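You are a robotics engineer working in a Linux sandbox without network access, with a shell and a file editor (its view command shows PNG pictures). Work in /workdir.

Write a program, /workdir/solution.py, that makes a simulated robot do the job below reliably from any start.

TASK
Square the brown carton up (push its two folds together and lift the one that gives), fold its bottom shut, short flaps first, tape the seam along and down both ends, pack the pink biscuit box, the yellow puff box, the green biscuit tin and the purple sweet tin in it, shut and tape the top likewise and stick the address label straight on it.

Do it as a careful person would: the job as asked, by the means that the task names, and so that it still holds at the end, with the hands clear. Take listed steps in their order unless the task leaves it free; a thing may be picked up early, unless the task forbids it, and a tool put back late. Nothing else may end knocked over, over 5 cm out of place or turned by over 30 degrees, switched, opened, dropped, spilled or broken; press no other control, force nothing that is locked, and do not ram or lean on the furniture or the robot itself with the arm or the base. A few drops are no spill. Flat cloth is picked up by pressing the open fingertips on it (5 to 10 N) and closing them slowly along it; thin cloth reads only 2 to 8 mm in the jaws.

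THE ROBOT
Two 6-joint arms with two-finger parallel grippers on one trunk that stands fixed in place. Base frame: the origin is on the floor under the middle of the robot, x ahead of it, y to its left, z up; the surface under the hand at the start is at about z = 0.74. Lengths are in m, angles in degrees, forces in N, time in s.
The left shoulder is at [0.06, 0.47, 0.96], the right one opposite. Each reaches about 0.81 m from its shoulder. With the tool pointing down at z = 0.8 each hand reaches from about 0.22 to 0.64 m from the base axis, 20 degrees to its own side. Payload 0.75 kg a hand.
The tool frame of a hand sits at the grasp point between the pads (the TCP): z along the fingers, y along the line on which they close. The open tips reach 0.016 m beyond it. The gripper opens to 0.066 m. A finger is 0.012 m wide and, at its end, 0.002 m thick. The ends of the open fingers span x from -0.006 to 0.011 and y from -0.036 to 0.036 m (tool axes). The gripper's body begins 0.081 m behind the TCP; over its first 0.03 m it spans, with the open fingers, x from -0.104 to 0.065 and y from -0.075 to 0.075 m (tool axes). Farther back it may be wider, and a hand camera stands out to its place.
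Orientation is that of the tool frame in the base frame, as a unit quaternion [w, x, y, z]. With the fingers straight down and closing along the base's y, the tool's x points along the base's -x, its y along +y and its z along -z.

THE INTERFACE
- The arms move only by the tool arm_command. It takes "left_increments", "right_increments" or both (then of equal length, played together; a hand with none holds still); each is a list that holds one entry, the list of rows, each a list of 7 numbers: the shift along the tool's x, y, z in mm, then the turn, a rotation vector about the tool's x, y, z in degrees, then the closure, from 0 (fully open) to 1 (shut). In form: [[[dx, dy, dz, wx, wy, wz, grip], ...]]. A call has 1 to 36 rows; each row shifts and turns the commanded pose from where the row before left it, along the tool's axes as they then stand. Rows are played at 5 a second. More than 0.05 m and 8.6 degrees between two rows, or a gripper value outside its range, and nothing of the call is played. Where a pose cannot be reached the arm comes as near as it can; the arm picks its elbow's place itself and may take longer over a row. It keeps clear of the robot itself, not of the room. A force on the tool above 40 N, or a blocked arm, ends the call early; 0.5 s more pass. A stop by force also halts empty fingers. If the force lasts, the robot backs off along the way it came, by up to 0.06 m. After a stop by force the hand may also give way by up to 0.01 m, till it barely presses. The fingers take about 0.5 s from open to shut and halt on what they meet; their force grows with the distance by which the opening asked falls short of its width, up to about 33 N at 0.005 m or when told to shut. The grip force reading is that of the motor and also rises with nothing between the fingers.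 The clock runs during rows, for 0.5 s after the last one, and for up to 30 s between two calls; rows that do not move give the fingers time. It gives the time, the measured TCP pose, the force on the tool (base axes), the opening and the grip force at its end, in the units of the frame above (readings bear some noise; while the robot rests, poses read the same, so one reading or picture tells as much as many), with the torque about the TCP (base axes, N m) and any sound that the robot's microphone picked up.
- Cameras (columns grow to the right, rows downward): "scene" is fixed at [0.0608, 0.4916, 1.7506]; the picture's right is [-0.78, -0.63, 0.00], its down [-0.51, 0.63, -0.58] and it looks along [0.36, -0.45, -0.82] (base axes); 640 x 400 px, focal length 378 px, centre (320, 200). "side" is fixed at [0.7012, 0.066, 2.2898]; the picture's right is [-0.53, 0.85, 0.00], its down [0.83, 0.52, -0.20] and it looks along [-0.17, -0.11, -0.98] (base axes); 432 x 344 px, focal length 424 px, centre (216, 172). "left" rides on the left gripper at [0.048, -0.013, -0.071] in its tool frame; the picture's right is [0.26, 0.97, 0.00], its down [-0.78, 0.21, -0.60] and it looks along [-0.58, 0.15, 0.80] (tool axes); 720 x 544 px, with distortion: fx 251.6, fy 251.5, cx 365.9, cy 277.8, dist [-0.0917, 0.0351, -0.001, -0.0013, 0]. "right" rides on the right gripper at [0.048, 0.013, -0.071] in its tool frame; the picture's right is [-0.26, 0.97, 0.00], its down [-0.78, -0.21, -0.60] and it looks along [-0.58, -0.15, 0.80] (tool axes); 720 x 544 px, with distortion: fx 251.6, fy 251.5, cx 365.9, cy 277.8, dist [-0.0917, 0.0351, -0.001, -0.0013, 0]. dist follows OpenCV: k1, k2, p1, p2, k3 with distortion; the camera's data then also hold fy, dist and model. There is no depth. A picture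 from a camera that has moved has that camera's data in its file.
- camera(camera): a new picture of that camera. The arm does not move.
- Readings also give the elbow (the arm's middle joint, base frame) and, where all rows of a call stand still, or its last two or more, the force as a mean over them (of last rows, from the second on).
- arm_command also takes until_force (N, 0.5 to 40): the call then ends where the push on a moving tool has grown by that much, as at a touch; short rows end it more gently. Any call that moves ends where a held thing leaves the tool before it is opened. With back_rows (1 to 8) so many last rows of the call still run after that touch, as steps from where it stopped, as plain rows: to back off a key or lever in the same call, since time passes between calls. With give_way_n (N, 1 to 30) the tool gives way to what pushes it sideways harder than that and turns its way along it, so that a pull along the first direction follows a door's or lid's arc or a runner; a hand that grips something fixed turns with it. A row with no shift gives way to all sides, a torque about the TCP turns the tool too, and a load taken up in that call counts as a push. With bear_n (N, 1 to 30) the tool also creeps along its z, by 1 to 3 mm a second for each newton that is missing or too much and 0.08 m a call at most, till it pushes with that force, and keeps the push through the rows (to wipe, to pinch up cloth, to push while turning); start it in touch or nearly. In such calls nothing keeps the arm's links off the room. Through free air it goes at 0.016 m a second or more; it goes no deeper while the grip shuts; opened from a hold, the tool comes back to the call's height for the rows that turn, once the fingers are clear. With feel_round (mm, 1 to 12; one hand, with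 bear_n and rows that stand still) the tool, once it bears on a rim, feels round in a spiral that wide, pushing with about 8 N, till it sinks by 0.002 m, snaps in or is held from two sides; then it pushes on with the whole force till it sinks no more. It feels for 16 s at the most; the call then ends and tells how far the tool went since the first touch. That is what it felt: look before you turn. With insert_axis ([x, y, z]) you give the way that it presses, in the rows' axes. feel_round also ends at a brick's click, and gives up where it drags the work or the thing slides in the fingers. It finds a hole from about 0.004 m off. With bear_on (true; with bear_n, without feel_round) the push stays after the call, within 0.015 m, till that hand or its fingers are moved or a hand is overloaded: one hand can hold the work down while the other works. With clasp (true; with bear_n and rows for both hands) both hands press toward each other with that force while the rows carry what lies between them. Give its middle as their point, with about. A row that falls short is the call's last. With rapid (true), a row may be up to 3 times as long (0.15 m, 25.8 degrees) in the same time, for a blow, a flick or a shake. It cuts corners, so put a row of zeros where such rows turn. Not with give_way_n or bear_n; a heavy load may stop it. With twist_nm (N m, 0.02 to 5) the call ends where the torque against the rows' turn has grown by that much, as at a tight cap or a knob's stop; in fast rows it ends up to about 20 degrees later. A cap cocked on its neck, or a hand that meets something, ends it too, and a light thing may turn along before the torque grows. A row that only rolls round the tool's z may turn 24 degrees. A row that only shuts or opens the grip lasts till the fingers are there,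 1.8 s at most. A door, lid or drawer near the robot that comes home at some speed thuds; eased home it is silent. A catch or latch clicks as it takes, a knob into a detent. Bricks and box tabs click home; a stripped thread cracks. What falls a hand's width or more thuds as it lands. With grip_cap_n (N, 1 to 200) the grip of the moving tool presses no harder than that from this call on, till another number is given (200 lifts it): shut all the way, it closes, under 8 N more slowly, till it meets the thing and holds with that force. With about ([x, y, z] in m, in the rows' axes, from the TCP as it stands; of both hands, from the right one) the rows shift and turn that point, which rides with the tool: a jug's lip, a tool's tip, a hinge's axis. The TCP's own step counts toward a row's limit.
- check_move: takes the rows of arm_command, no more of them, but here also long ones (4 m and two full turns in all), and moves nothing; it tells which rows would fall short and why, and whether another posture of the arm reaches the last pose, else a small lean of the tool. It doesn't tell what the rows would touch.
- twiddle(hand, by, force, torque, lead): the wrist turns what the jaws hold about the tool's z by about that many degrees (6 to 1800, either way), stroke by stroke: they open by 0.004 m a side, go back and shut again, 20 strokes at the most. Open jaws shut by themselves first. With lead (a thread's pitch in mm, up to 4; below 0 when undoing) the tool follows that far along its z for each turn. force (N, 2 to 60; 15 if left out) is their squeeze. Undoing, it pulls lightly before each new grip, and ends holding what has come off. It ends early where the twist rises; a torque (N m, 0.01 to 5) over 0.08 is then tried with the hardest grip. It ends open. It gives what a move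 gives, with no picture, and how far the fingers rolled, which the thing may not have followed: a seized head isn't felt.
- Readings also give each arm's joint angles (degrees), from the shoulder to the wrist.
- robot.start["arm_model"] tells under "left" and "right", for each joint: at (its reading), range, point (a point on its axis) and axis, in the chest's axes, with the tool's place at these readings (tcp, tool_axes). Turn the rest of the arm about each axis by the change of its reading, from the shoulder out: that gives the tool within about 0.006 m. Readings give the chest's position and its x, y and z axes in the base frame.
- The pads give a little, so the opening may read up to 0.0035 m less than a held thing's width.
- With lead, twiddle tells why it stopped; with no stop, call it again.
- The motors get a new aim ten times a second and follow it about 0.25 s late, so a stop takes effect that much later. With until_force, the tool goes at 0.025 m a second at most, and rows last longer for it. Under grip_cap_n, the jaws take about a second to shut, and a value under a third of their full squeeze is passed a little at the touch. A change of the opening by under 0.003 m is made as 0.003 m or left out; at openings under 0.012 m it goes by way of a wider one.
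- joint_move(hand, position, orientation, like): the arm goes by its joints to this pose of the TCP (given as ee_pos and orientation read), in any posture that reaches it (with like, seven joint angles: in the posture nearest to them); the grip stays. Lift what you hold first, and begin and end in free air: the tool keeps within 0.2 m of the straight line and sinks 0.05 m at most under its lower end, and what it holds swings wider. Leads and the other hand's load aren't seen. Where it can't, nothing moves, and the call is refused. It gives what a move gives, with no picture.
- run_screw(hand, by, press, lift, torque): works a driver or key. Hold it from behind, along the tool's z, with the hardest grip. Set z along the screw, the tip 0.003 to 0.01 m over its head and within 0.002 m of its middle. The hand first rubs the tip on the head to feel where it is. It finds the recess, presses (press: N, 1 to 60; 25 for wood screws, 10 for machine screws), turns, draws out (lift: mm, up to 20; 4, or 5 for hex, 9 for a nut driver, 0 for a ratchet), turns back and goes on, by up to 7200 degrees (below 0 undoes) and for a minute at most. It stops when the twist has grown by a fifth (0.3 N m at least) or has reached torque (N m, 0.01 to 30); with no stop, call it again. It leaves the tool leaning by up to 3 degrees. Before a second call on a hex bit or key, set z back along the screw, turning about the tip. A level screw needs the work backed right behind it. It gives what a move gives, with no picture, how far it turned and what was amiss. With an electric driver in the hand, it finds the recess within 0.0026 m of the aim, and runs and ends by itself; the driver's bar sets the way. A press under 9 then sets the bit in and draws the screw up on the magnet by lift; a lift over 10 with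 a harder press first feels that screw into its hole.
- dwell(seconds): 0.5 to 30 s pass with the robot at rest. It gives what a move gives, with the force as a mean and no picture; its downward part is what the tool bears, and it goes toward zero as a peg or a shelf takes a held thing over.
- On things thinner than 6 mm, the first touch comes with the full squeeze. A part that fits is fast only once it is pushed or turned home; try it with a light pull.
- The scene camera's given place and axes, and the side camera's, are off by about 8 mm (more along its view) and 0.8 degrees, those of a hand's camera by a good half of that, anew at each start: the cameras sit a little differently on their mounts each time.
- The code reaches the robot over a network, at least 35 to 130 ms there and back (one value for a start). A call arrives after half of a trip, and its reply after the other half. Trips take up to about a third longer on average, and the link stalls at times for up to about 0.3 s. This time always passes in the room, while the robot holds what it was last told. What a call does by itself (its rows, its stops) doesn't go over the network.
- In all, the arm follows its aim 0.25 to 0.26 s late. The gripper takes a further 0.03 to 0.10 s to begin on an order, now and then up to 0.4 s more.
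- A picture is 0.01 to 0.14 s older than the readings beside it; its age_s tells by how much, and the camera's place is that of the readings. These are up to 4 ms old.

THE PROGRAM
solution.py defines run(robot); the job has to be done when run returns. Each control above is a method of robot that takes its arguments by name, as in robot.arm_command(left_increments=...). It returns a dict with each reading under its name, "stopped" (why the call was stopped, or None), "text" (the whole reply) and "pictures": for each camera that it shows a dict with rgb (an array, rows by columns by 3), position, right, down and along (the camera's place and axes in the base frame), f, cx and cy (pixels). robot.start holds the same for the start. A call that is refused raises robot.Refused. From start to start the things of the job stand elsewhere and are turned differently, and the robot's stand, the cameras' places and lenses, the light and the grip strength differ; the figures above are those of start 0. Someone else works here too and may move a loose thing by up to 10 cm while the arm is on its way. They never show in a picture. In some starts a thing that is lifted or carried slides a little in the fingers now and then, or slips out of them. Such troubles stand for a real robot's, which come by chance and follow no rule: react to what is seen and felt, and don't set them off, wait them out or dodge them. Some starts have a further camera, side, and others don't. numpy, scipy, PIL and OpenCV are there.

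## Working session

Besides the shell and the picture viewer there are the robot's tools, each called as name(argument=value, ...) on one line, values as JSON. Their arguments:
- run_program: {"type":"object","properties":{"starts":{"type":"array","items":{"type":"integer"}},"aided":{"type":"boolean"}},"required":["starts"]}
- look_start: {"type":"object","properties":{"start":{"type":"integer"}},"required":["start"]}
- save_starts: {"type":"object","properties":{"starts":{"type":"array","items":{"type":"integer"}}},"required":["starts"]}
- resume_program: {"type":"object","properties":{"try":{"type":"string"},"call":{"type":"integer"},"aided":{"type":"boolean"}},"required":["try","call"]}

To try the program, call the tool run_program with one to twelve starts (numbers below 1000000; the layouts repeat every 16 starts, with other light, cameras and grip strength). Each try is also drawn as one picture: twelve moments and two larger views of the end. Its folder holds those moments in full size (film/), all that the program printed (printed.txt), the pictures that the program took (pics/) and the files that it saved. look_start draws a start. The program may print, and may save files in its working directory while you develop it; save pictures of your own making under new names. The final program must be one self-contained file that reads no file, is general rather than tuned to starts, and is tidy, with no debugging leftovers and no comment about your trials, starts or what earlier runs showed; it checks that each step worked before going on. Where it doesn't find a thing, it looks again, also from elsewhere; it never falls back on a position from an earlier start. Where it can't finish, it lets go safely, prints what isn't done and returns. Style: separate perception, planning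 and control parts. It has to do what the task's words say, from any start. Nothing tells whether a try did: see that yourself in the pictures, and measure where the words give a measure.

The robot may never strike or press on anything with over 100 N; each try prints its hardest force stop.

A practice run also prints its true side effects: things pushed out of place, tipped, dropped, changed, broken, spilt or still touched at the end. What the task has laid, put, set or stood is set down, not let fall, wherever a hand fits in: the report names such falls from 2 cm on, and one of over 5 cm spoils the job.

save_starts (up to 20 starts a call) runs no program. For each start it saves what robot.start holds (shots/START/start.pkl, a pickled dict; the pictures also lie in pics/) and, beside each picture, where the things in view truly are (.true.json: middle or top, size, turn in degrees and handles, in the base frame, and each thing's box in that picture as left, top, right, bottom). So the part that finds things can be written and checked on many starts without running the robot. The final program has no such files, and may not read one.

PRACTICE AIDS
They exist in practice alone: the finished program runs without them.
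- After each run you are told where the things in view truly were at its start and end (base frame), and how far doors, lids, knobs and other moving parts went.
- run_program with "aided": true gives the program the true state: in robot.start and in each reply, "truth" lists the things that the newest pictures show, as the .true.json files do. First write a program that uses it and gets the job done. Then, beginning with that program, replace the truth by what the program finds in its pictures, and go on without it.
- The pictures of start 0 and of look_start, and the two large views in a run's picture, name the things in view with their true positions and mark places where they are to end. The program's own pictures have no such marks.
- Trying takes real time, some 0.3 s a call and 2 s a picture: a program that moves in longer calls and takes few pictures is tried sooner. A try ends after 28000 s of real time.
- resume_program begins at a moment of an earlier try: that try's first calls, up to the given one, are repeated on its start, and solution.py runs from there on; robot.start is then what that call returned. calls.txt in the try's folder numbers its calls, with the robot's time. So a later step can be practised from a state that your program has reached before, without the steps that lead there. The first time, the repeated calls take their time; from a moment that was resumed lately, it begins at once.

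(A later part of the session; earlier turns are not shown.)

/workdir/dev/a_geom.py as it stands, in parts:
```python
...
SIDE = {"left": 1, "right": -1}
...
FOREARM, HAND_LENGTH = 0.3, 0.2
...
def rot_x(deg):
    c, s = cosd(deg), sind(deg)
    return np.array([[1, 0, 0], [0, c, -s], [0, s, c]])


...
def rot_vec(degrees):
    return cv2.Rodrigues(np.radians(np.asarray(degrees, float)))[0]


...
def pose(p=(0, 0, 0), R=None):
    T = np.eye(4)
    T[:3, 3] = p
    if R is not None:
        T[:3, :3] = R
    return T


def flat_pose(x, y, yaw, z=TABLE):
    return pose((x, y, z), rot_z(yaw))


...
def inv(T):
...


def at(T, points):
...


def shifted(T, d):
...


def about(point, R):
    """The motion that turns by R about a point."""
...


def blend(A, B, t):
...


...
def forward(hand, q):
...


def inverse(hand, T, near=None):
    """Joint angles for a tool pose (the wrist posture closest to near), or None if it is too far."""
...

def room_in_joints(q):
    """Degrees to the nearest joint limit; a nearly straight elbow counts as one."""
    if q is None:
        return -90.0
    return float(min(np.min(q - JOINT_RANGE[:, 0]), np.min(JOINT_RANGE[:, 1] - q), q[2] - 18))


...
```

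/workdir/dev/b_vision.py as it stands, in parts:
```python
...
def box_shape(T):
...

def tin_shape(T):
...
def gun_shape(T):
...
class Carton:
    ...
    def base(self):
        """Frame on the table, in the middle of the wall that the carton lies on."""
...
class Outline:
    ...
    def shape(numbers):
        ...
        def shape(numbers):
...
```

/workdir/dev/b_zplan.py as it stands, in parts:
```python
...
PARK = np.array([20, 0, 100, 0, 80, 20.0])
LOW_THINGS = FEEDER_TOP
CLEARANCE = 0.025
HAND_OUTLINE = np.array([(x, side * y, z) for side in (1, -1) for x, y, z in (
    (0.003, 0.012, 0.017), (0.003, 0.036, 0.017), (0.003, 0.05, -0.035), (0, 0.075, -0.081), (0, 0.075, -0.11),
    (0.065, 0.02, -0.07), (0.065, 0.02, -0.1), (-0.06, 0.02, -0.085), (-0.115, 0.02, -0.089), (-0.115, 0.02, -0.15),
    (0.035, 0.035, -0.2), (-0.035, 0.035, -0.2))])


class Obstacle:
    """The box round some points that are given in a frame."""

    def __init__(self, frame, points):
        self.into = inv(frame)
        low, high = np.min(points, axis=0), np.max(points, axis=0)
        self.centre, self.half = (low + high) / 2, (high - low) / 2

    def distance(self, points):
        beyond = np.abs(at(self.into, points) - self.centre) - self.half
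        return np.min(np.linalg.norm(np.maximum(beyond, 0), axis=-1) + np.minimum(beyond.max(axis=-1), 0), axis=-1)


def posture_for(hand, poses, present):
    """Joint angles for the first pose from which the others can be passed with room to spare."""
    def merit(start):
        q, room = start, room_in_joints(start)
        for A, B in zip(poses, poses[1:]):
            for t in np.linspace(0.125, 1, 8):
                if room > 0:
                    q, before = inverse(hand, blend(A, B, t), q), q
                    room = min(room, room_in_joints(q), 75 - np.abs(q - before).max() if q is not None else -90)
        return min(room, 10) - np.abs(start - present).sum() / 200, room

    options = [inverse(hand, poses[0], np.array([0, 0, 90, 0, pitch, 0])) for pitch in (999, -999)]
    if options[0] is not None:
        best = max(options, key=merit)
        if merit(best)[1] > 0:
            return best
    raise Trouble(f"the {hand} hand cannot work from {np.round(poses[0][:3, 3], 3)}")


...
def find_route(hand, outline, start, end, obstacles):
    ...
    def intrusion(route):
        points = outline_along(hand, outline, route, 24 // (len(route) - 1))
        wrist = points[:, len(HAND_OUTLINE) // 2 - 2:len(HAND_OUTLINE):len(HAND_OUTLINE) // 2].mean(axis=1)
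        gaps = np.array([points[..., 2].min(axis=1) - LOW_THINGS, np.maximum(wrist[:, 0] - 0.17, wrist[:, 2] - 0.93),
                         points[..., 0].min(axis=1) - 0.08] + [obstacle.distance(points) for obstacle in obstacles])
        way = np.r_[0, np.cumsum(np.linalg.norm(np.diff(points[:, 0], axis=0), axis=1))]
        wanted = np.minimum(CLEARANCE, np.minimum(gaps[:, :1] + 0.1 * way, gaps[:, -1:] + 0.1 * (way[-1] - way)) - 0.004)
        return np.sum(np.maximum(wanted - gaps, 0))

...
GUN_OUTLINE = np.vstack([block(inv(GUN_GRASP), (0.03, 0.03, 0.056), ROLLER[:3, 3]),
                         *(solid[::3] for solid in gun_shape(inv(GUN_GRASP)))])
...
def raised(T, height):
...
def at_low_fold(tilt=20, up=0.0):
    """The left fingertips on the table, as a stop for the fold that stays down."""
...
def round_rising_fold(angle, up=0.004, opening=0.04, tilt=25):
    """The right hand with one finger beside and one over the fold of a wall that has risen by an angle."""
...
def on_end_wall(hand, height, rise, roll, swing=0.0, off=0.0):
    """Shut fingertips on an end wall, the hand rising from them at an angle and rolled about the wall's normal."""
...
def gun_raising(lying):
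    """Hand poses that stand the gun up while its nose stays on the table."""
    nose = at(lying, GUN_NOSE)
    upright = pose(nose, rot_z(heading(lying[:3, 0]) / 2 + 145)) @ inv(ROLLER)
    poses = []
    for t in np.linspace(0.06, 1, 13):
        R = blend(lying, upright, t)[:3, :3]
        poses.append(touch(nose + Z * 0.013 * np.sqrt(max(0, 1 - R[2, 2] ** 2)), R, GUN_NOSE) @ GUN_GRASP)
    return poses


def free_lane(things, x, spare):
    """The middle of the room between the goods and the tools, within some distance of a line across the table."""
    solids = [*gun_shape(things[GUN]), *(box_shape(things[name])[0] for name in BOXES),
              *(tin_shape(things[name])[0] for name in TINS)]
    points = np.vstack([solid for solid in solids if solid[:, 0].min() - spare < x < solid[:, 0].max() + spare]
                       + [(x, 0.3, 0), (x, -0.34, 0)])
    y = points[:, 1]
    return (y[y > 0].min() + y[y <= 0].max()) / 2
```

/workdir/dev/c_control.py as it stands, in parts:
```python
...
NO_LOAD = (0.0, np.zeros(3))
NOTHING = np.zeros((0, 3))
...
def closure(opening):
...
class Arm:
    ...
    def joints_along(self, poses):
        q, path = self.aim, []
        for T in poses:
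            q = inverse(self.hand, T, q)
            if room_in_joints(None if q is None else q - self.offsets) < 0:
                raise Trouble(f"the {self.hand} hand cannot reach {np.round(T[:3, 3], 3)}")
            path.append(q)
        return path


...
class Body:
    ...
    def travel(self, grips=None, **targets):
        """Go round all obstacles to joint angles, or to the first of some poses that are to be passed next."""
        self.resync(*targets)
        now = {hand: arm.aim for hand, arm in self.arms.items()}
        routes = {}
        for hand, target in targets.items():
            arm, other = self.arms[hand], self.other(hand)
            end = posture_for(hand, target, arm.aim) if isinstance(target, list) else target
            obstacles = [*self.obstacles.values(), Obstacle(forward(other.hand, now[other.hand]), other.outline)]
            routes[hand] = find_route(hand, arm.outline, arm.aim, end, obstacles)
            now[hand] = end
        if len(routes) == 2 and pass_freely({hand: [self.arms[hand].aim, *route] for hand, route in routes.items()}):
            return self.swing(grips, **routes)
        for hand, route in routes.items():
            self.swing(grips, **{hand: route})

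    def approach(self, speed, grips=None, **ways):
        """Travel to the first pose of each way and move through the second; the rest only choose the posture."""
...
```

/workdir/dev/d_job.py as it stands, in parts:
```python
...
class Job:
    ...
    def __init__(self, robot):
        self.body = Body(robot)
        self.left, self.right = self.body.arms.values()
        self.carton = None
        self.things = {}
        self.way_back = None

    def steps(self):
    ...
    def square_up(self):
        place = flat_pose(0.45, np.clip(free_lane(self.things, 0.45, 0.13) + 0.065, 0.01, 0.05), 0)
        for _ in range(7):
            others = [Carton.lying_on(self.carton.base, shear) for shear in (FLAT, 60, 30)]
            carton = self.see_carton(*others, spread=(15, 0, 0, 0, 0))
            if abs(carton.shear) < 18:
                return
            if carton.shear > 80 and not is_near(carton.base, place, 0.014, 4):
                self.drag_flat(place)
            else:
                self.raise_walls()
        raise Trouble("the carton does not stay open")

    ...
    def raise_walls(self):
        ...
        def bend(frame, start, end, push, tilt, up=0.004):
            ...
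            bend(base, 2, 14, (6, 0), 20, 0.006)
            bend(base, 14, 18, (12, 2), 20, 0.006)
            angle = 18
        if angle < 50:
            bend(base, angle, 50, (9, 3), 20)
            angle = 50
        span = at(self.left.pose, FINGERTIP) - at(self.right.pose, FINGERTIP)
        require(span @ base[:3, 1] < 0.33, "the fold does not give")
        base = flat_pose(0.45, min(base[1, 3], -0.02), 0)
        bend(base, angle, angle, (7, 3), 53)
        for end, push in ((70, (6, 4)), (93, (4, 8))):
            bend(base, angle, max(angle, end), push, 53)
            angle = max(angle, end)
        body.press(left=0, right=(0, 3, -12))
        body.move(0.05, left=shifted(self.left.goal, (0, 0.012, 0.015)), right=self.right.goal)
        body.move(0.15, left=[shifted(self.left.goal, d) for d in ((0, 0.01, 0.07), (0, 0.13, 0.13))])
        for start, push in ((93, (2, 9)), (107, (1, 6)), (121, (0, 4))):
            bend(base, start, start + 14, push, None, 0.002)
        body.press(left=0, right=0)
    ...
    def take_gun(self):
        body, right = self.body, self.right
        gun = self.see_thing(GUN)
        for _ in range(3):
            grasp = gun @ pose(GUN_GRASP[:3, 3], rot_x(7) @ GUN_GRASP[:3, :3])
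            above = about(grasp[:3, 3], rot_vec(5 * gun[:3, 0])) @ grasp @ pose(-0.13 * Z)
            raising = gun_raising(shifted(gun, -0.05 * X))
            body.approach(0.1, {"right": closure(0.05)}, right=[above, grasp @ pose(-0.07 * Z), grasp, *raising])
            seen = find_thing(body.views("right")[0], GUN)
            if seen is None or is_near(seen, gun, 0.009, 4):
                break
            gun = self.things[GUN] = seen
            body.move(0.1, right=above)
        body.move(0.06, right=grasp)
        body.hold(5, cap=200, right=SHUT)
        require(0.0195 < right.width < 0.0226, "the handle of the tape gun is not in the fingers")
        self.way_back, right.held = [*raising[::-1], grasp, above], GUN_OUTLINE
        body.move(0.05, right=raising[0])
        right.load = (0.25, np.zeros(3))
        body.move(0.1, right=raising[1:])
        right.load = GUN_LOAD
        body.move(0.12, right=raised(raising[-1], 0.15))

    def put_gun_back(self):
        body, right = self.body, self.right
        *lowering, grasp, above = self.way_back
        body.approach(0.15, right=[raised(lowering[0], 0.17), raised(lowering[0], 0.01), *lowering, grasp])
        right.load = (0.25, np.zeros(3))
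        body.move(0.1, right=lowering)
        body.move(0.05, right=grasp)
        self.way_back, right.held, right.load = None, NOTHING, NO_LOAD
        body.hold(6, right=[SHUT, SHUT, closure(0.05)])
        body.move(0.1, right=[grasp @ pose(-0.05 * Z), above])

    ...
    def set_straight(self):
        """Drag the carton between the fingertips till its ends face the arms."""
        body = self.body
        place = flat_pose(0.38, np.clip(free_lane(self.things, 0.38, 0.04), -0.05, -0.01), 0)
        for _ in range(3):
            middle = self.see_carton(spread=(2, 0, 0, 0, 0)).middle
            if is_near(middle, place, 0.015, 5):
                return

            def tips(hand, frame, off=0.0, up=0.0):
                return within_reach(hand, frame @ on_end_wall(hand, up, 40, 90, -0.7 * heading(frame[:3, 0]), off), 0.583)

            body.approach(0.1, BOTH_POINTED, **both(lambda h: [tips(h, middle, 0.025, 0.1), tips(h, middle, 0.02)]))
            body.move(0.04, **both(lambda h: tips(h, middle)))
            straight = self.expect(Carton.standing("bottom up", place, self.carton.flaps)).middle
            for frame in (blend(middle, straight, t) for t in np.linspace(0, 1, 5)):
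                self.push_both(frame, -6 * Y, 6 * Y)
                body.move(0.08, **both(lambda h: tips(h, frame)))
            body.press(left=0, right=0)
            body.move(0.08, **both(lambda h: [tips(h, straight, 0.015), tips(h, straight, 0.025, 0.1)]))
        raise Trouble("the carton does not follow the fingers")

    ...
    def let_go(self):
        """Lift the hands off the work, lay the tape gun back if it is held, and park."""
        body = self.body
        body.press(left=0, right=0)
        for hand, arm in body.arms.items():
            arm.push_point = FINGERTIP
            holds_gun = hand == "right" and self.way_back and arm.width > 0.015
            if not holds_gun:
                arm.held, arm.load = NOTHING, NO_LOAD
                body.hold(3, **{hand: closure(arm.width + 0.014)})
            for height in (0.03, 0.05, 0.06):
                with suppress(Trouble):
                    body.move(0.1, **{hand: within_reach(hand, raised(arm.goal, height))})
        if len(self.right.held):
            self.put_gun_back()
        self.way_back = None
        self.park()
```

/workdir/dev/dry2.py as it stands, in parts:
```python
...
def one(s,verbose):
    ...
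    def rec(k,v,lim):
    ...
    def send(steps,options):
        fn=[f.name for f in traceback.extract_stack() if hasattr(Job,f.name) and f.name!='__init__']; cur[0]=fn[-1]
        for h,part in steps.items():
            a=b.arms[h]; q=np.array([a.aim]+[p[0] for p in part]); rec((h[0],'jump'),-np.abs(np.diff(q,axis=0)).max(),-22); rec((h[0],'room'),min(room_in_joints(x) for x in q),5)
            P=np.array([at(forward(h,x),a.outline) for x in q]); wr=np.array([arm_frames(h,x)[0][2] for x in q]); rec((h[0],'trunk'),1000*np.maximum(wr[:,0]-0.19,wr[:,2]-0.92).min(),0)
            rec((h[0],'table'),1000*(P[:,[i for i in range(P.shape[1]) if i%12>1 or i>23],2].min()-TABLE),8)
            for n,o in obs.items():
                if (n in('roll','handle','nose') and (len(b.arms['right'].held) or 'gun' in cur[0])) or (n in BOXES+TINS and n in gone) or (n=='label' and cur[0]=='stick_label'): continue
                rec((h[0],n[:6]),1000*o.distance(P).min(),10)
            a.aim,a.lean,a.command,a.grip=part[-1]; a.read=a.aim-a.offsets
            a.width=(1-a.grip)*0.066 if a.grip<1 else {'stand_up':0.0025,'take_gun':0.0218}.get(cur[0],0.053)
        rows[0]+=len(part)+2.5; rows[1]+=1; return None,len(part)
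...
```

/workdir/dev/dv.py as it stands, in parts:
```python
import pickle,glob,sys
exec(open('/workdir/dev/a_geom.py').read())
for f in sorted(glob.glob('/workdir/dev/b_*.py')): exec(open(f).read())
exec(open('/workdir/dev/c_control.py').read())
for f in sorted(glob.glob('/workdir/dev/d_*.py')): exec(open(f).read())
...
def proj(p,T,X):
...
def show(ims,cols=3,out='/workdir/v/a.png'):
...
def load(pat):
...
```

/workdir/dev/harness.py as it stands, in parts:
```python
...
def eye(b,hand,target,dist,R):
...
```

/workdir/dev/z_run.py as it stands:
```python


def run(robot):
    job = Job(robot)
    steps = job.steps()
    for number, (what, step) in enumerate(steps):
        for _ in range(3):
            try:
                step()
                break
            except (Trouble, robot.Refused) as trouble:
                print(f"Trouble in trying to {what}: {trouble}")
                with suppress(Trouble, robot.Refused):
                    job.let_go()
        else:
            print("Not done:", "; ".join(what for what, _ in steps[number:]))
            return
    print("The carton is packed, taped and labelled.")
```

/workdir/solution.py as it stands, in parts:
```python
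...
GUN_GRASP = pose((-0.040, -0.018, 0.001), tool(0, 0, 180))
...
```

```bash
cd /workdir; cat > /tmp/h.py <<'E'
exec(open('/workdir/dev/dv.py').read())
ims=[]
for pat,h in (('060_start2/s*_down_scene.pkl','right'),('060_start2/s*_half_scene.pkl','right'),('060_start2/s*_clamp_scene.pkl','right'),('074_start2/s*_h8_left.pkl','right')):
    try: p,T,tcp,tr=load(pat)
    except Exception as e: print(pat,e); continue
    u=proj(p,T,at(tcp[h],HAND_OUTLINE)); c=np.int32(u.mean(0)); im=np.pad((255*(p['rgb']/255.)**0.5).astype(np.uint8),((200,200),(200,200),(0,0)))[c[1]+140:c[1]+260,c[0]+140:c[0]+260]; im=cv2.resize(im,None,fx=4,fy=4,interpolation=cv2.INTER_CUBIC)
    for q in u: cv2.circle(im,tuple(np.int32((q-c+60.5)*4).tolist()),3,(255,0,0),-1)
    ims.append(im)
show(ims,4)
for gx,gy in ((0.36,-0.35),(0.36,-0.47),(0.46,-0.35),(0.46,-0.47)):
    gun=flat_pose(gx,gy,9,0.769); grasp=gun@pose(GUN_GRASP[:3,3],rot_x(7)@GUN_GRASP[:3,:3]); r=gun_raising(shifted(gun,-0.05*X))
    for near in (999,-999):
        q=inverse('right',grasp,np.array([0,0,90,0,near,0])); out=[q]
        for T in r+[raised(r[-1],0.15)]: q=inverse('right',T,q); out.append(q)
        print(gx,gy,*[out[i][3:].round().astype(int) for i in (0,1,4,7,10,13,14)])
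E
python3 /tmp/h.py
```

```text
060_start2/s*_clamp_scene.pkl list index out of range
074_start2/s*_h8_left.pkl list index out of range
0.36 -0.35 [ 15  28 173] [  14   26 -176] [ 50  39 161] [ 71  56 153] [ 87  72 153] [103  88 155] [  99   80 -167]
0.36 -0.35 [-165  -28   -7] [-166  -26    4] [-130  -39  -19] [-109  -56  -27] [-93 -72 -27] [-77 -88 -25] [-81 -80  13]
0.36 -0.47 [ 13  30 149] [ 12  27 156] [ 36  49 147] [ 51  68 149] [ 65  83 156] [ 80  94 164] [  83   98 -165]
0.36 -0.47 [-167  -30  -31] [-168  -27  -24] [-144  -49  -33] [-129  -68  -31] [-115  -83  -24] [-100  -94  -16] [-97 -98  15]
0.46 -0.35 [ 11  39 173] [  10   36 -178] [ 42  47 168] [ 66  59 164] [ 86  71 165] [107  83 168] [ 101   76 -164]
0.46 -0.35 [-169  -39   -7] [-170  -36    2] [-138  -47  -12] [-114  -59  -16] [-94 -71 -15] [-73 -83 -12] [-79 -76  16]
0.46 -0.47 [ 10  41 156] [  9  37 162] [ 34  55 156] [ 53  70 160] [ 71  82 167] [ 90  90 175] [  90   90 -160]
0.46 -0.47 [-170  -41  -24] [-171  -37  -18] [-146  -55  -24] [-127  -70  -20] [-109  -82  -13] [-90 -90  -5] [-90 -90  20]
```

View /workdir/v/a.png

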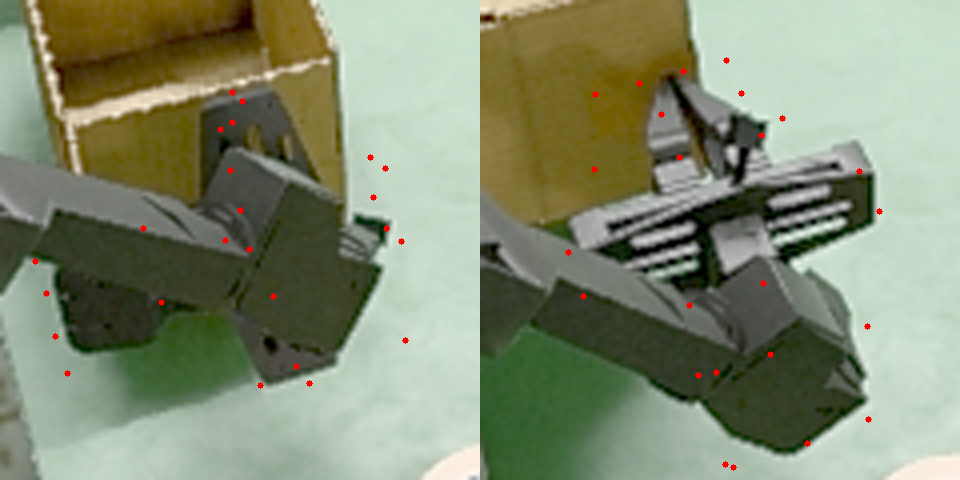

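```bash
cd /workdir; python3 - <<'E'
s=open('dev/b_zplan.py').read()
s=s.replace('''    (0.003, 0.012, 0.017), (0.003, 0.036, 0.017), (0.003, 0.05, -0.035), (0, 0.075, -0.081), (0, 0.075, -0.11),
    (0.065, 0.02, -0.07), (0.065, 0.02, -0.1), (-0.06, 0.02, -0.085), (-0.115, 0.02, -0.089), (-0.115, 0.02, -0.15),
    (0.035, 0.035, -0.2), (-0.035, 0.035, -0.2))])
''','''    (0.003, 0.012, 0.017), (0.003, 0.036, 0.017), (0.003, 0.05, -0.035),                                # fingers
    (0.033, 0.075, -0.081), (-0.033, 0.075, -0.081), (0.033, 0.075, -0.103), (-0.033, 0.075, -0.103),   # rail
    (0.065, 0.02, -0.07), (-0.06, 0.02, -0.085), (-0.115, 0.02, -0.089), (-0.115, 0.02, -0.15),         # camera, stalk
    (0.035, 0.035, -0.2), (-0.035, 0.035, -0.2))])                                                      # wrist
''')
s=s.replace('''    """The box round some points that are given in a frame."""

    def __init__(self, frame, points):
        self.into = inv(frame)
''','''    """The box, or the upright drum, round some points that are given in a frame."""

    def __init__(self, frame, points, is_drum=False):
        self.into, self.is_drum = inv(frame), is_drum
''').replace('''        beyond = np.abs(at(self.into, points) - self.centre) - self.half
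''','''        local = np.abs(at(self.into, points) - self.centre)
        if self.is_drum:
            local[..., 0], local[..., 1] = np.hypot(local[..., 0], local[..., 1]), 0
        beyond = local - self.half
''')
s=s.replace('''def posture_for(hand, poses, present):''','''def posture_for(hand, poses, present, offsets):''').replace("q, room = start, room_in_joints(start)","q, room = start, room_in_joints(start, offsets)").replace("room = min(room, room_in_joints(q), 75","room = min(room, room_in_joints(q, offsets), 75")
s=s.replace("np.array([0, 0, 90, 0, pitch, 0])) for pitch in (999, -999)]","wrist) for wrist in (WRIST_UP, WRIST_FLIPPED)]").replace("LOW_THINGS =","WRIST_UP, WRIST_FLIPPED = np.array([(0, 0, 90, 0, 999, 0), (0, 0, 90, 0, -999, 0)])\nLOW_THINGS =")
s=s.replace("wrist = points[:, len(HAND_OUTLINE) // 2 - 2:len(HAND_OUTLINE):len(HAND_OUTLINE) // 2].mean(axis=1)","wrist = points[:, np.flatnonzero(HAND_OUTLINE[:, 2] == -HAND_LENGTH)].mean(axis=1)")
i=s.index('def free_lane')
s=s[:i]+'''def gun_grasp(gun, offsets):
    """The grasp of the lying gun's handle, leant as little as the wrist allows, and a pose above it."""
    for lean in range(6, 14):
        grasp = gun @ pose(GUN_GRASP[:3, 3], rot_x(lean) @ GUN_GRASP[:3, :3])
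        if room_in_joints(inverse("right", grasp, WRIST_FLIPPED), offsets) > 3:
            break
    return grasp, gun @ pose(GUN_GRASP[:3, 3], rot_x(lean + 6) @ GUN_GRASP[:3, :3]) @ pose(-0.13 * Z)


def roomiest(places, hand_poses, things):
    """The first place at which hands keep well clear of the things on the table, or else the clearest."""
    here = np.eye(4)
    handle, roll = gun_shape(here)
    obstacles = [Obstacle(things[GUN], handle), Obstacle(things[GUN], roll, True),
                 Obstacle(things[LABEL], [(-0.057, -0.06, -0.075), (0.086, 0.06, 0)]),
                 *(Obstacle(things[name], box_shape(here)[0]) for name in BOXES),
                 *(Obstacle(things[name], tin_shape(here)[0], True) for name in TINS)]
    points = np.vstack([at(T, HAND_OUTLINE) for T in hand_poses])
    return max(places, key=lambda place: min(0.018, *(o.distance(at(place, points)) for o in obstacles)))
'''
s=s.replace("for t in np.linspace(0.06, 1, 13):","for t in np.linspace(0.1, 1, 13):")
open('dev/b_zplan.py','w').write(s)
s=open('dev/a_geom.py').read()
s=s.replace('''def room_in_joints(q):''','''def room_in_joints(q, offsets=0.0):''').replace('''        return -90.0
''','''        return -90.0
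    q = q - offsets
''')
open('dev/a_geom.py','w').write(s)
s=open('dev/c_control.py').read()
s=s.replace("room_in_joints(None if q is None else q - self.offsets)","room_in_joints(q, self.offsets)").replace("posture_for(hand, target, arm.aim)","posture_for(hand, target, arm.aim, arm.offsets)")
open('dev/c_control.py','w').write(s)
s=open('dev/d_job.py').read()
s=s.replace('''        place = flat_pose(0.45, np.clip(free_lane(self.things, 0.45, 0.13) + 0.065, 0.01, 0.05), 0)
''','''        hands = [shifted(at_low_fold(), 0.016 * Y), shifted(round_rising_fold(2), -0.016 * Y)]
        place = roomiest([flat_pose(0.45, y, 0) for y in (0.03, 0.02, 0.04, 0.01, 0.05, 0.06)], hands, self.things)
''')
s=s.replace('''        base = flat_pose(0.45, min(base[1, 3], -0.02), 0)
        bend(base, angle, angle, (7, 3), 53)
''','''        base = flat_pose(0.45, min(base[1, 3], -0.04), 0)
        for tilt in (28, 53):
            bend(base, angle, angle, (7, 3), tilt)
''')
s=s.replace('''        place = flat_pose(0.38, np.clip(free_lane(self.things, 0.38, 0.04), -0.05, -0.01), 0)
''','''        places = [flat_pose(x, y, 0) for x in (0.38, 0.4) for y in (-0.02, -0.01, -0.03, 0, -0.04)]
        place = roomiest(places, [on_end_wall(hand, 0.083, 10, 90, 0, 0.01) for hand in SIDE], self.things)
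''')
s=s.replace('''            grasp = gun @ pose(GUN_GRASP[:3, 3], rot_x(7) @ GUN_GRASP[:3, :3])
            above = about(grasp[:3, 3], rot_vec(5 * gun[:3, 0])) @ grasp @ pose(-0.13 * Z)
            raising = gun_raising(shifted(gun, -0.05 * X))
            body.approach(0.1, {"right": closure(0.05)}, right=[above, grasp @ pose(-0.07 * Z), grasp, *raising])
''','''            grasp, above = gun_grasp(gun, right.offsets)
            raising = gun_raising(shifted(gun, -0.05 * X))
            body.approach(0.1, {"right": closure(0.05)},
                          right=[above, blend(above, grasp, 0.45), grasp, *raising, raised(raising[-1], 0.15)])
''')
s=s.replace('''        self.way_back, right.held = [*raising[::-1], grasp, above], GUN_OUTLINE
''','''        right.held = GUN_OUTLINE
''').replace('''        *lowering, grasp, above = self.way_back
''','''        aside = np.clip(self.things[GUN][1, 3] + 0.375, 0, 0.02)
        gun = self.things[GUN] = shifted(self.things[GUN], (-0.005, -aside, 0))
        grasp, above = gun_grasp(gun, right.offsets)
        lowering = gun_raising(shifted(gun, -0.045 * X))[::-1]
''').replace("self.way_back, right.held, right.load = None, NOTHING, NO_LOAD","right.held, right.load = NOTHING, NO_LOAD").replace("        self.way_back = None\n","").replace('holds_gun = hand == "right" and self.way_back and arm.width > 0.015','holds_gun = arm.held is GUN_OUTLINE and arm.width > 0.015')
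open('dev/d_job.py','w').write(s)
s=open('dev/dry2.py').read()
s=s.replace("P=np.array([at(forward(h,x),a.outline) for x in q])","O=a.outline; O[[1,2,14,15],1]-=np.sign(O[[1,2,14,15],1])*0.033*min(part[-1][3],0.67); P=np.array([at(forward(h,x),O) for x in q])").replace("if i%12>1 or i>23]","if i%13>1 and i<26]")
s=s.replace("rec((h[0],n[:6]),1000*o.distance(P).min(),10)","rec((h[0],n[:6]),1000*o.distance(P).min(),8)\n                if verbose and o.distance(P).min()<0.008: k=np.unravel_index(o.distance(P[:,:,None]).argmin(),P.shape[:2]); print(cur[0],n,rows[1],k[1],P[k],O[k[1]])")
open('dev/dry2.py','w').write(s)
E
python3 dev/dry2.py; python3 dev/dry2.py 9 | tail -12 | cut -c1-150
```

```text
take_gun r feeder {2: 2, 0: 6} 2
put_gun_back r room {1: 3, 2: 3, 3: 3, 4: 3, 6: 3} 16
stick_label r nose {0: 4, 7: 4} 2
take_gun r room {4: 4, 6: 4, 10: 4, 14: 4, 1: 5} 8
run_tape r feeder {9: -1, 5: 1, 1: 5} 3
put_gun_back r feeder {2: 7} 1
turn_over l green  {5: 5} 1
turn_over r roll {5: -13, 13: 8} 2
set_straight r leafle {8: 4, 9: 6} 2
set_straight leaflet 139 23 [ 0.663 -0.249  1.006] [-0.115 -0.02  -0.15 ]
set_straight leaflet 140 23 [ 0.661 -0.247  0.956] [-0.115 -0.02  -0.15 ]
run_tape feeder 256 47 [ 0.604 -0.27   0.814] [ 0.077 -0.082 -0.024]
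run_tape feeder 258 47 [ 0.604 -0.27   0.814] [ 0.077 -0.082 -0.024]
run_tape feeder 259 47 [ 0.599 -0.264  0.814] [ 0.077 -0.082 -0.024]
run_tape feeder 260 47 [ 0.593 -0.258  0.814] [ 0.077 -0.082 -0.024]
find the carto 115s/0.4; find the other 2s/0.0; square the car 47s/0.3; stand it botto 17s/0.2; fold the short 22s/0.2; fold the long  15s/0.1; tape t
total 676.1 315
put_gun_back r room {9: 5} 1
set_straight r leafle {9: 6} 1
run_tape r feeder {9: -1} 1
```

```bash
cd /workdir/dev; ls -la; wc -l a_geom.py b_vision.py b_zplan.py c_control.py d_job.py z_run.py harness.py; cat mk; cat harness.py
```

```text
total 8308
drwxr-xr-x 2 agent agent    4096 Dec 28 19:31 .
drwxr-xr-x 9 agent agent    4096 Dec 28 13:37 ..
-rw-r--r-- 1 agent agent    5702 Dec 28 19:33 a_geom.py
-rw-r--r-- 1 agent agent   20214 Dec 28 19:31 b_vision.py
-rw-r--r-- 1 agent agent   12463 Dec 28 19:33 b_zplan.py
-rw-r--r-- 1 agent agent    2592 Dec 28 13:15 base0.py
-rw-r--r-- 1 agent agent   13035 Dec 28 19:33 c_control.py
-rw-r--r-- 1 agent agent 3544281 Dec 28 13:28 cal.pkl
-rw-r--r-- 1 agent agent    1424 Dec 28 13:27 cal0.py
-rw-r--r-- 1 agent agent    3922 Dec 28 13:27 cal1.py
-rw-r--r-- 1 agent agent    2294 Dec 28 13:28 cal2.py
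-rw-r--r-- 1 agent agent    1985 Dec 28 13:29 cal3.py
-rw-r--r-- 1 agent agent 4704518 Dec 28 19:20 cals.pkl
-rw-r--r-- 1 agent agent   29488 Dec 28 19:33 d_job.py
-rw-r--r-- 1 agent agent    1308 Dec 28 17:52 dry.py
-rw-r--r-- 1 agent agent    4418 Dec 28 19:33 dry2.py
-rw-r--r-- 1 agent agent    3248 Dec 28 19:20 dv.py
-rw-r--r-- 1 agent agent     795 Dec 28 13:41 e1.py
-rw-r--r-- 1 agent agent    3551 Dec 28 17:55 e10.py
-rw-r--r-- 1 agent agent    3375 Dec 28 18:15 e11.py
-rw-r--r-- 1 agent agent    1332 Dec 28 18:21 e12.py
-rw-r--r-- 1 agent agent    1867 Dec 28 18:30 e13.py
-rw-r--r-- 1 agent agent    2274 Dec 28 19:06 e14.py
-rw-r--r-- 1 agent agent    1409 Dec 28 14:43 e2.py
-rw-r--r-- 1 agent agent     914 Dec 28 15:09 e3.py
-rw-r--r-- 1 agent agent    2604 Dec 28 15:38 e4.py
-rw-r--r-- 1 agent agent    1331 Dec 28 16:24 e5.py
-rw-r--r-- 1 agent agent    2487 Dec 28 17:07 e6.py
-rw-r--r-- 1 agent agent     865 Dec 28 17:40 e7.py
-rw-r--r-- 1 agent agent    2024 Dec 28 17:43 e8.py
-rw-r--r-- 1 agent agent    2862 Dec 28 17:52 e9.py
-rw-r--r-- 1 agent agent     906 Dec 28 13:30 fr.py
-rw-r--r-- 1 agent agent    1028 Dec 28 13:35 fr2.py
-rw-r--r-- 1 agent agent     583 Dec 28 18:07 gs.txt
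-rw-r--r-- 1 agent agent    5259 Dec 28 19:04 harness.py
-rwxr-xr-x 1 agent agent     186 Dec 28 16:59 last
-rwxr-xr-x 1 agent agent     175 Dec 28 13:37 mk
-rw-r--r-- 1 agent agent    1248 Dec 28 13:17 mont.py
-rw-r--r-- 1 agent agent    3689 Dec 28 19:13 old_d_task.txt
-rw-r--r-- 1 agent agent     545 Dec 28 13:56 stiff.py
-rw-r--r-- 1 agent agent    1572 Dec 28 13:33 t1.py
-rw-r--r-- 1 agent agent    1232 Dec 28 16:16 t2.py
-rw-r--r-- 1 agent agent     545 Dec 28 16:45 t3.py
-rw-r--r-- 1 agent agent     577 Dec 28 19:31 z_run.py
  192 a_geom.py
  423 b_vision.py
  279 b_zplan.py
  285 c_control.py
  535 d_job.py
   18 z_run.py
   86 harness.py
 1818 total
#!/bin/bash
cd /workdir/dev; cat a_geom.py $(ls b_*.py 2>/dev/null) c_control.py $(ls d_*.py 2>/dev/null) harness.py $1 > ../solution.py; python3 -m py_compile ../solution.py


# ---- development harness (not part of the final program)
import pickle, os, sys, time, traceback, json
np.set_printoptions(precision=3, suppress=True, linewidth=220)
LOG = open('log.txt', 'w')
def log(*a): print(*a, file=LOG, flush=True)
class Tap:
    def __init__(s, robot): s.r = robot; s.start = robot.start; s.Refused = robot.Refused; s.n = 0; s.truth = {}; s.clock = robot.start.get('clock', 0); s.see(robot.start)
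    def see(s, r):
        s.clock = r.get('clock', s.clock)
        for t in r.get('truth') or []: s.truth[t['name']] = dict(t, at=s.clock)
    def __getattr__(s, name):
        def f(**k):
            r = getattr(s.r, name)(**k); s.n += 1; s.see(r); s.last = r
            extra = [l for l in r['text'].split('\n') if not l.startswith(('left_', 'right_', 'chest', 'clock', 'right joints', 'left joints', 'stops so far', 'taken'))]
            if extra: log('   !', s.n, r.get('clock'), ' | '.join(extra)[:330])
            return r
        return f
def tstate(tap):
    T = tap.truth; c = T.get('brown carton', {}); s = f"carton {c.get('centre')} yaw {c.get('yaw')} tilt {c.get('tilt')} "
    for n, t in sorted(T.items()):
        if 'now' in t: s += ''.join(w[0] for w in n.split()[2:]) + ('=' if t['at'] >= tap.clock - 0.01 else '~') + f"{t['now']:.0f} "
    return s
def snap(b, tag, cams=('scene',)):
    for c in cams:
        r = b.robot.camera(camera=c); p = r['pictures'][c]
        cv2.imwrite(f's{b.robot.n:03d}_{tag}_{c}.png', p['rgb'][:, :, ::-1])
        pickle.dump((p, {h: (a.read, a.offsets, a.mount, a.width) for h, a in b.arms.items()}, b.robot.truth), open(f's{b.robot.n:03d}_{tag}_{c}.pkl', 'wb'))
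    log(b.robot.n, tag, tstate(b.robot))
def status(b, tag='', hands=SIDE):
    for h in hands:
        a = b.arms[h]; log(b.robot.n, tag, h[0], 'p', a.pose[:3, 3], 'err', ((a.pose - a.goal)[:3, 3] * 1000).round(1), 'F', a.force.round(1), 'M', a.torque, 'w', a.width)
def save(b, tag, **extra):
    pickle.dump((b.robot.n, {h: a.__dict__ for h, a in b.arms.items()}, b.robot.truth, extra), open(f'state_{tag}.pkl', 'wb')); log('== saved', tag, 'call', b.robot.n)
def restore(b, path):
    n, arms, truth, extra = pickle.load(open(path, 'rb')); b.robot.n = n; b.robot.truth = {**truth, **b.robot.truth}
    for h in arms: b.arms[h].__dict__.update(arms[h])
    return extra
CAL = {2: {'left': ([1.36, .45, -.21, -4.33, .06, -2.65], [2.86, 2.88, 3.28, -.21, .06, .06]), 'right': ([-.95, .35, -.5, 1.15, 1.65, -.18], [-2.67, 3.84, 7.05, .62, 0, .02])}}
def known(b, st=2):
    for h, a in b.arms.items(): a.offsets = np.array(CAL[st][h][0]); a.mount = camera_mount(h) @ small_pose(CAL[st][h][1])
REC=[]
def run(robot):
    b = Body(Tap(robot)); send = b.send
    def spy(steps, options):
        r = send(steps, options)
        for h, a in b.arms.items():
            if a.command is not None: REC.append((b.robot.n, h, r, a.command.copy(), a.read.copy(), a.force.copy(), a.torque.copy(), a.aim.copy(), a.offsets.copy(), a.lean.copy()))
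        return r
    b.send = spy
    try: experiment(b)
    except Exception: log(traceback.format_exc()); print('EXC')
    pickle.dump(REC, open('rec.pkl', 'wb'))
def cp(point,R,c): return pose(np.asarray(point)-R@np.asarray(c),R)
def resync(b,hands=SIDE):
    for h in hands:
        a=b.arms[h]; a.aim=a.joints; a.lean=np.zeros(6); a.command=a.command_for(a.aim,a.lean)
def ang(b,n): return b.robot.truth['brown carton '+n]['now']
def ctr(b,n=''): return np.array(b.robot.truth[('brown carton '+n).strip()]['centre'])
def goto(b,hand,T,near=None,grip=None):
    q=inverse(hand,T,b.arms[hand].aim if near is None else np.array(near,float)); log('goto',hand,q)
    return b.swing(grips={hand:grip} if grip is not None else None,**{hand:q})
def eye(b,hand,target,dist,R):
    m=b.arms[hand].mount; d=unit((-0.12,0,1))
    return pose(np.asarray(target)-R@(m[:3,3]+dist*d),R)
def begin(b):
    known(b)
    for h,a in b.arms.items(): b.place(h,pose((0.33,0.33*SIDE[h],0.98),tool(0,0)))
def gun_true(b):
    t=b.robot.truth['blue tape gun']; return pose(t['centre'],rot_z(t['yaw']))
_ROLLER=pose((0.140,-0.051,0.001),np.c_[(-cosd(55),-sind(55),0),(0,0,1),(cosd(145),sind(145),0)])
def _gun_at(H,p,travel,pitch=0): return pose(p,rot_z(travel)@rot_y(pitch))@inv(H@ROLLER)
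def with_x(az,tilt,want):
    return max((tool(az,tilt,r) for r in (0,90,-90,180)),key=lambda R:R[:,0]@np.array(want,float))
def hinge(b,name):
    """frame of a flap: origin on hinge, x inward, y along hinge, z up"""
    t=b.robot.truth['brown carton '+name]; y=unit(np.array(t['axis'])*[1,1,0]); return pose(t['pivot'],np.c_[np.cross(y,Z),y,Z])
def onflap(F,a,r,v=0,off=0.0035): return at(F,(r*sind(a)-off*cosd(a),v,r*cosd(a)+off*sind(a)))
def _aim_tool(z,x):
    z=unit(z); y=unit(np.cross(z,x)); return np.c_[np.cross(y,z),y,z]
def carton_true(b,top):
    c=(ctr(b)+ctr(b,'back wall'))/2; return flat_pose(c[0],c[1],b.robot.truth['brown carton']['yaw']+90,top)
def gs(b,tag,cams=('scene',)):
    R=b.arms['right']; snap(b,tag,cams); status(b,tag)
    t=b.robot.truth['blue tape gun']; G=inv(b.S)@R.pose@inv(GUN_GRASP)@ROLLER; log('    gun-model',((gun_true(b)-R.pose@inv(GUN_GRASP))[:3,3]*1000).round(1), t['tilt'], 'roller S', G[:3,3], 'pitch', round(-np.degrees(np.arcsin(G[2,0])),1), R.joints.round())
```

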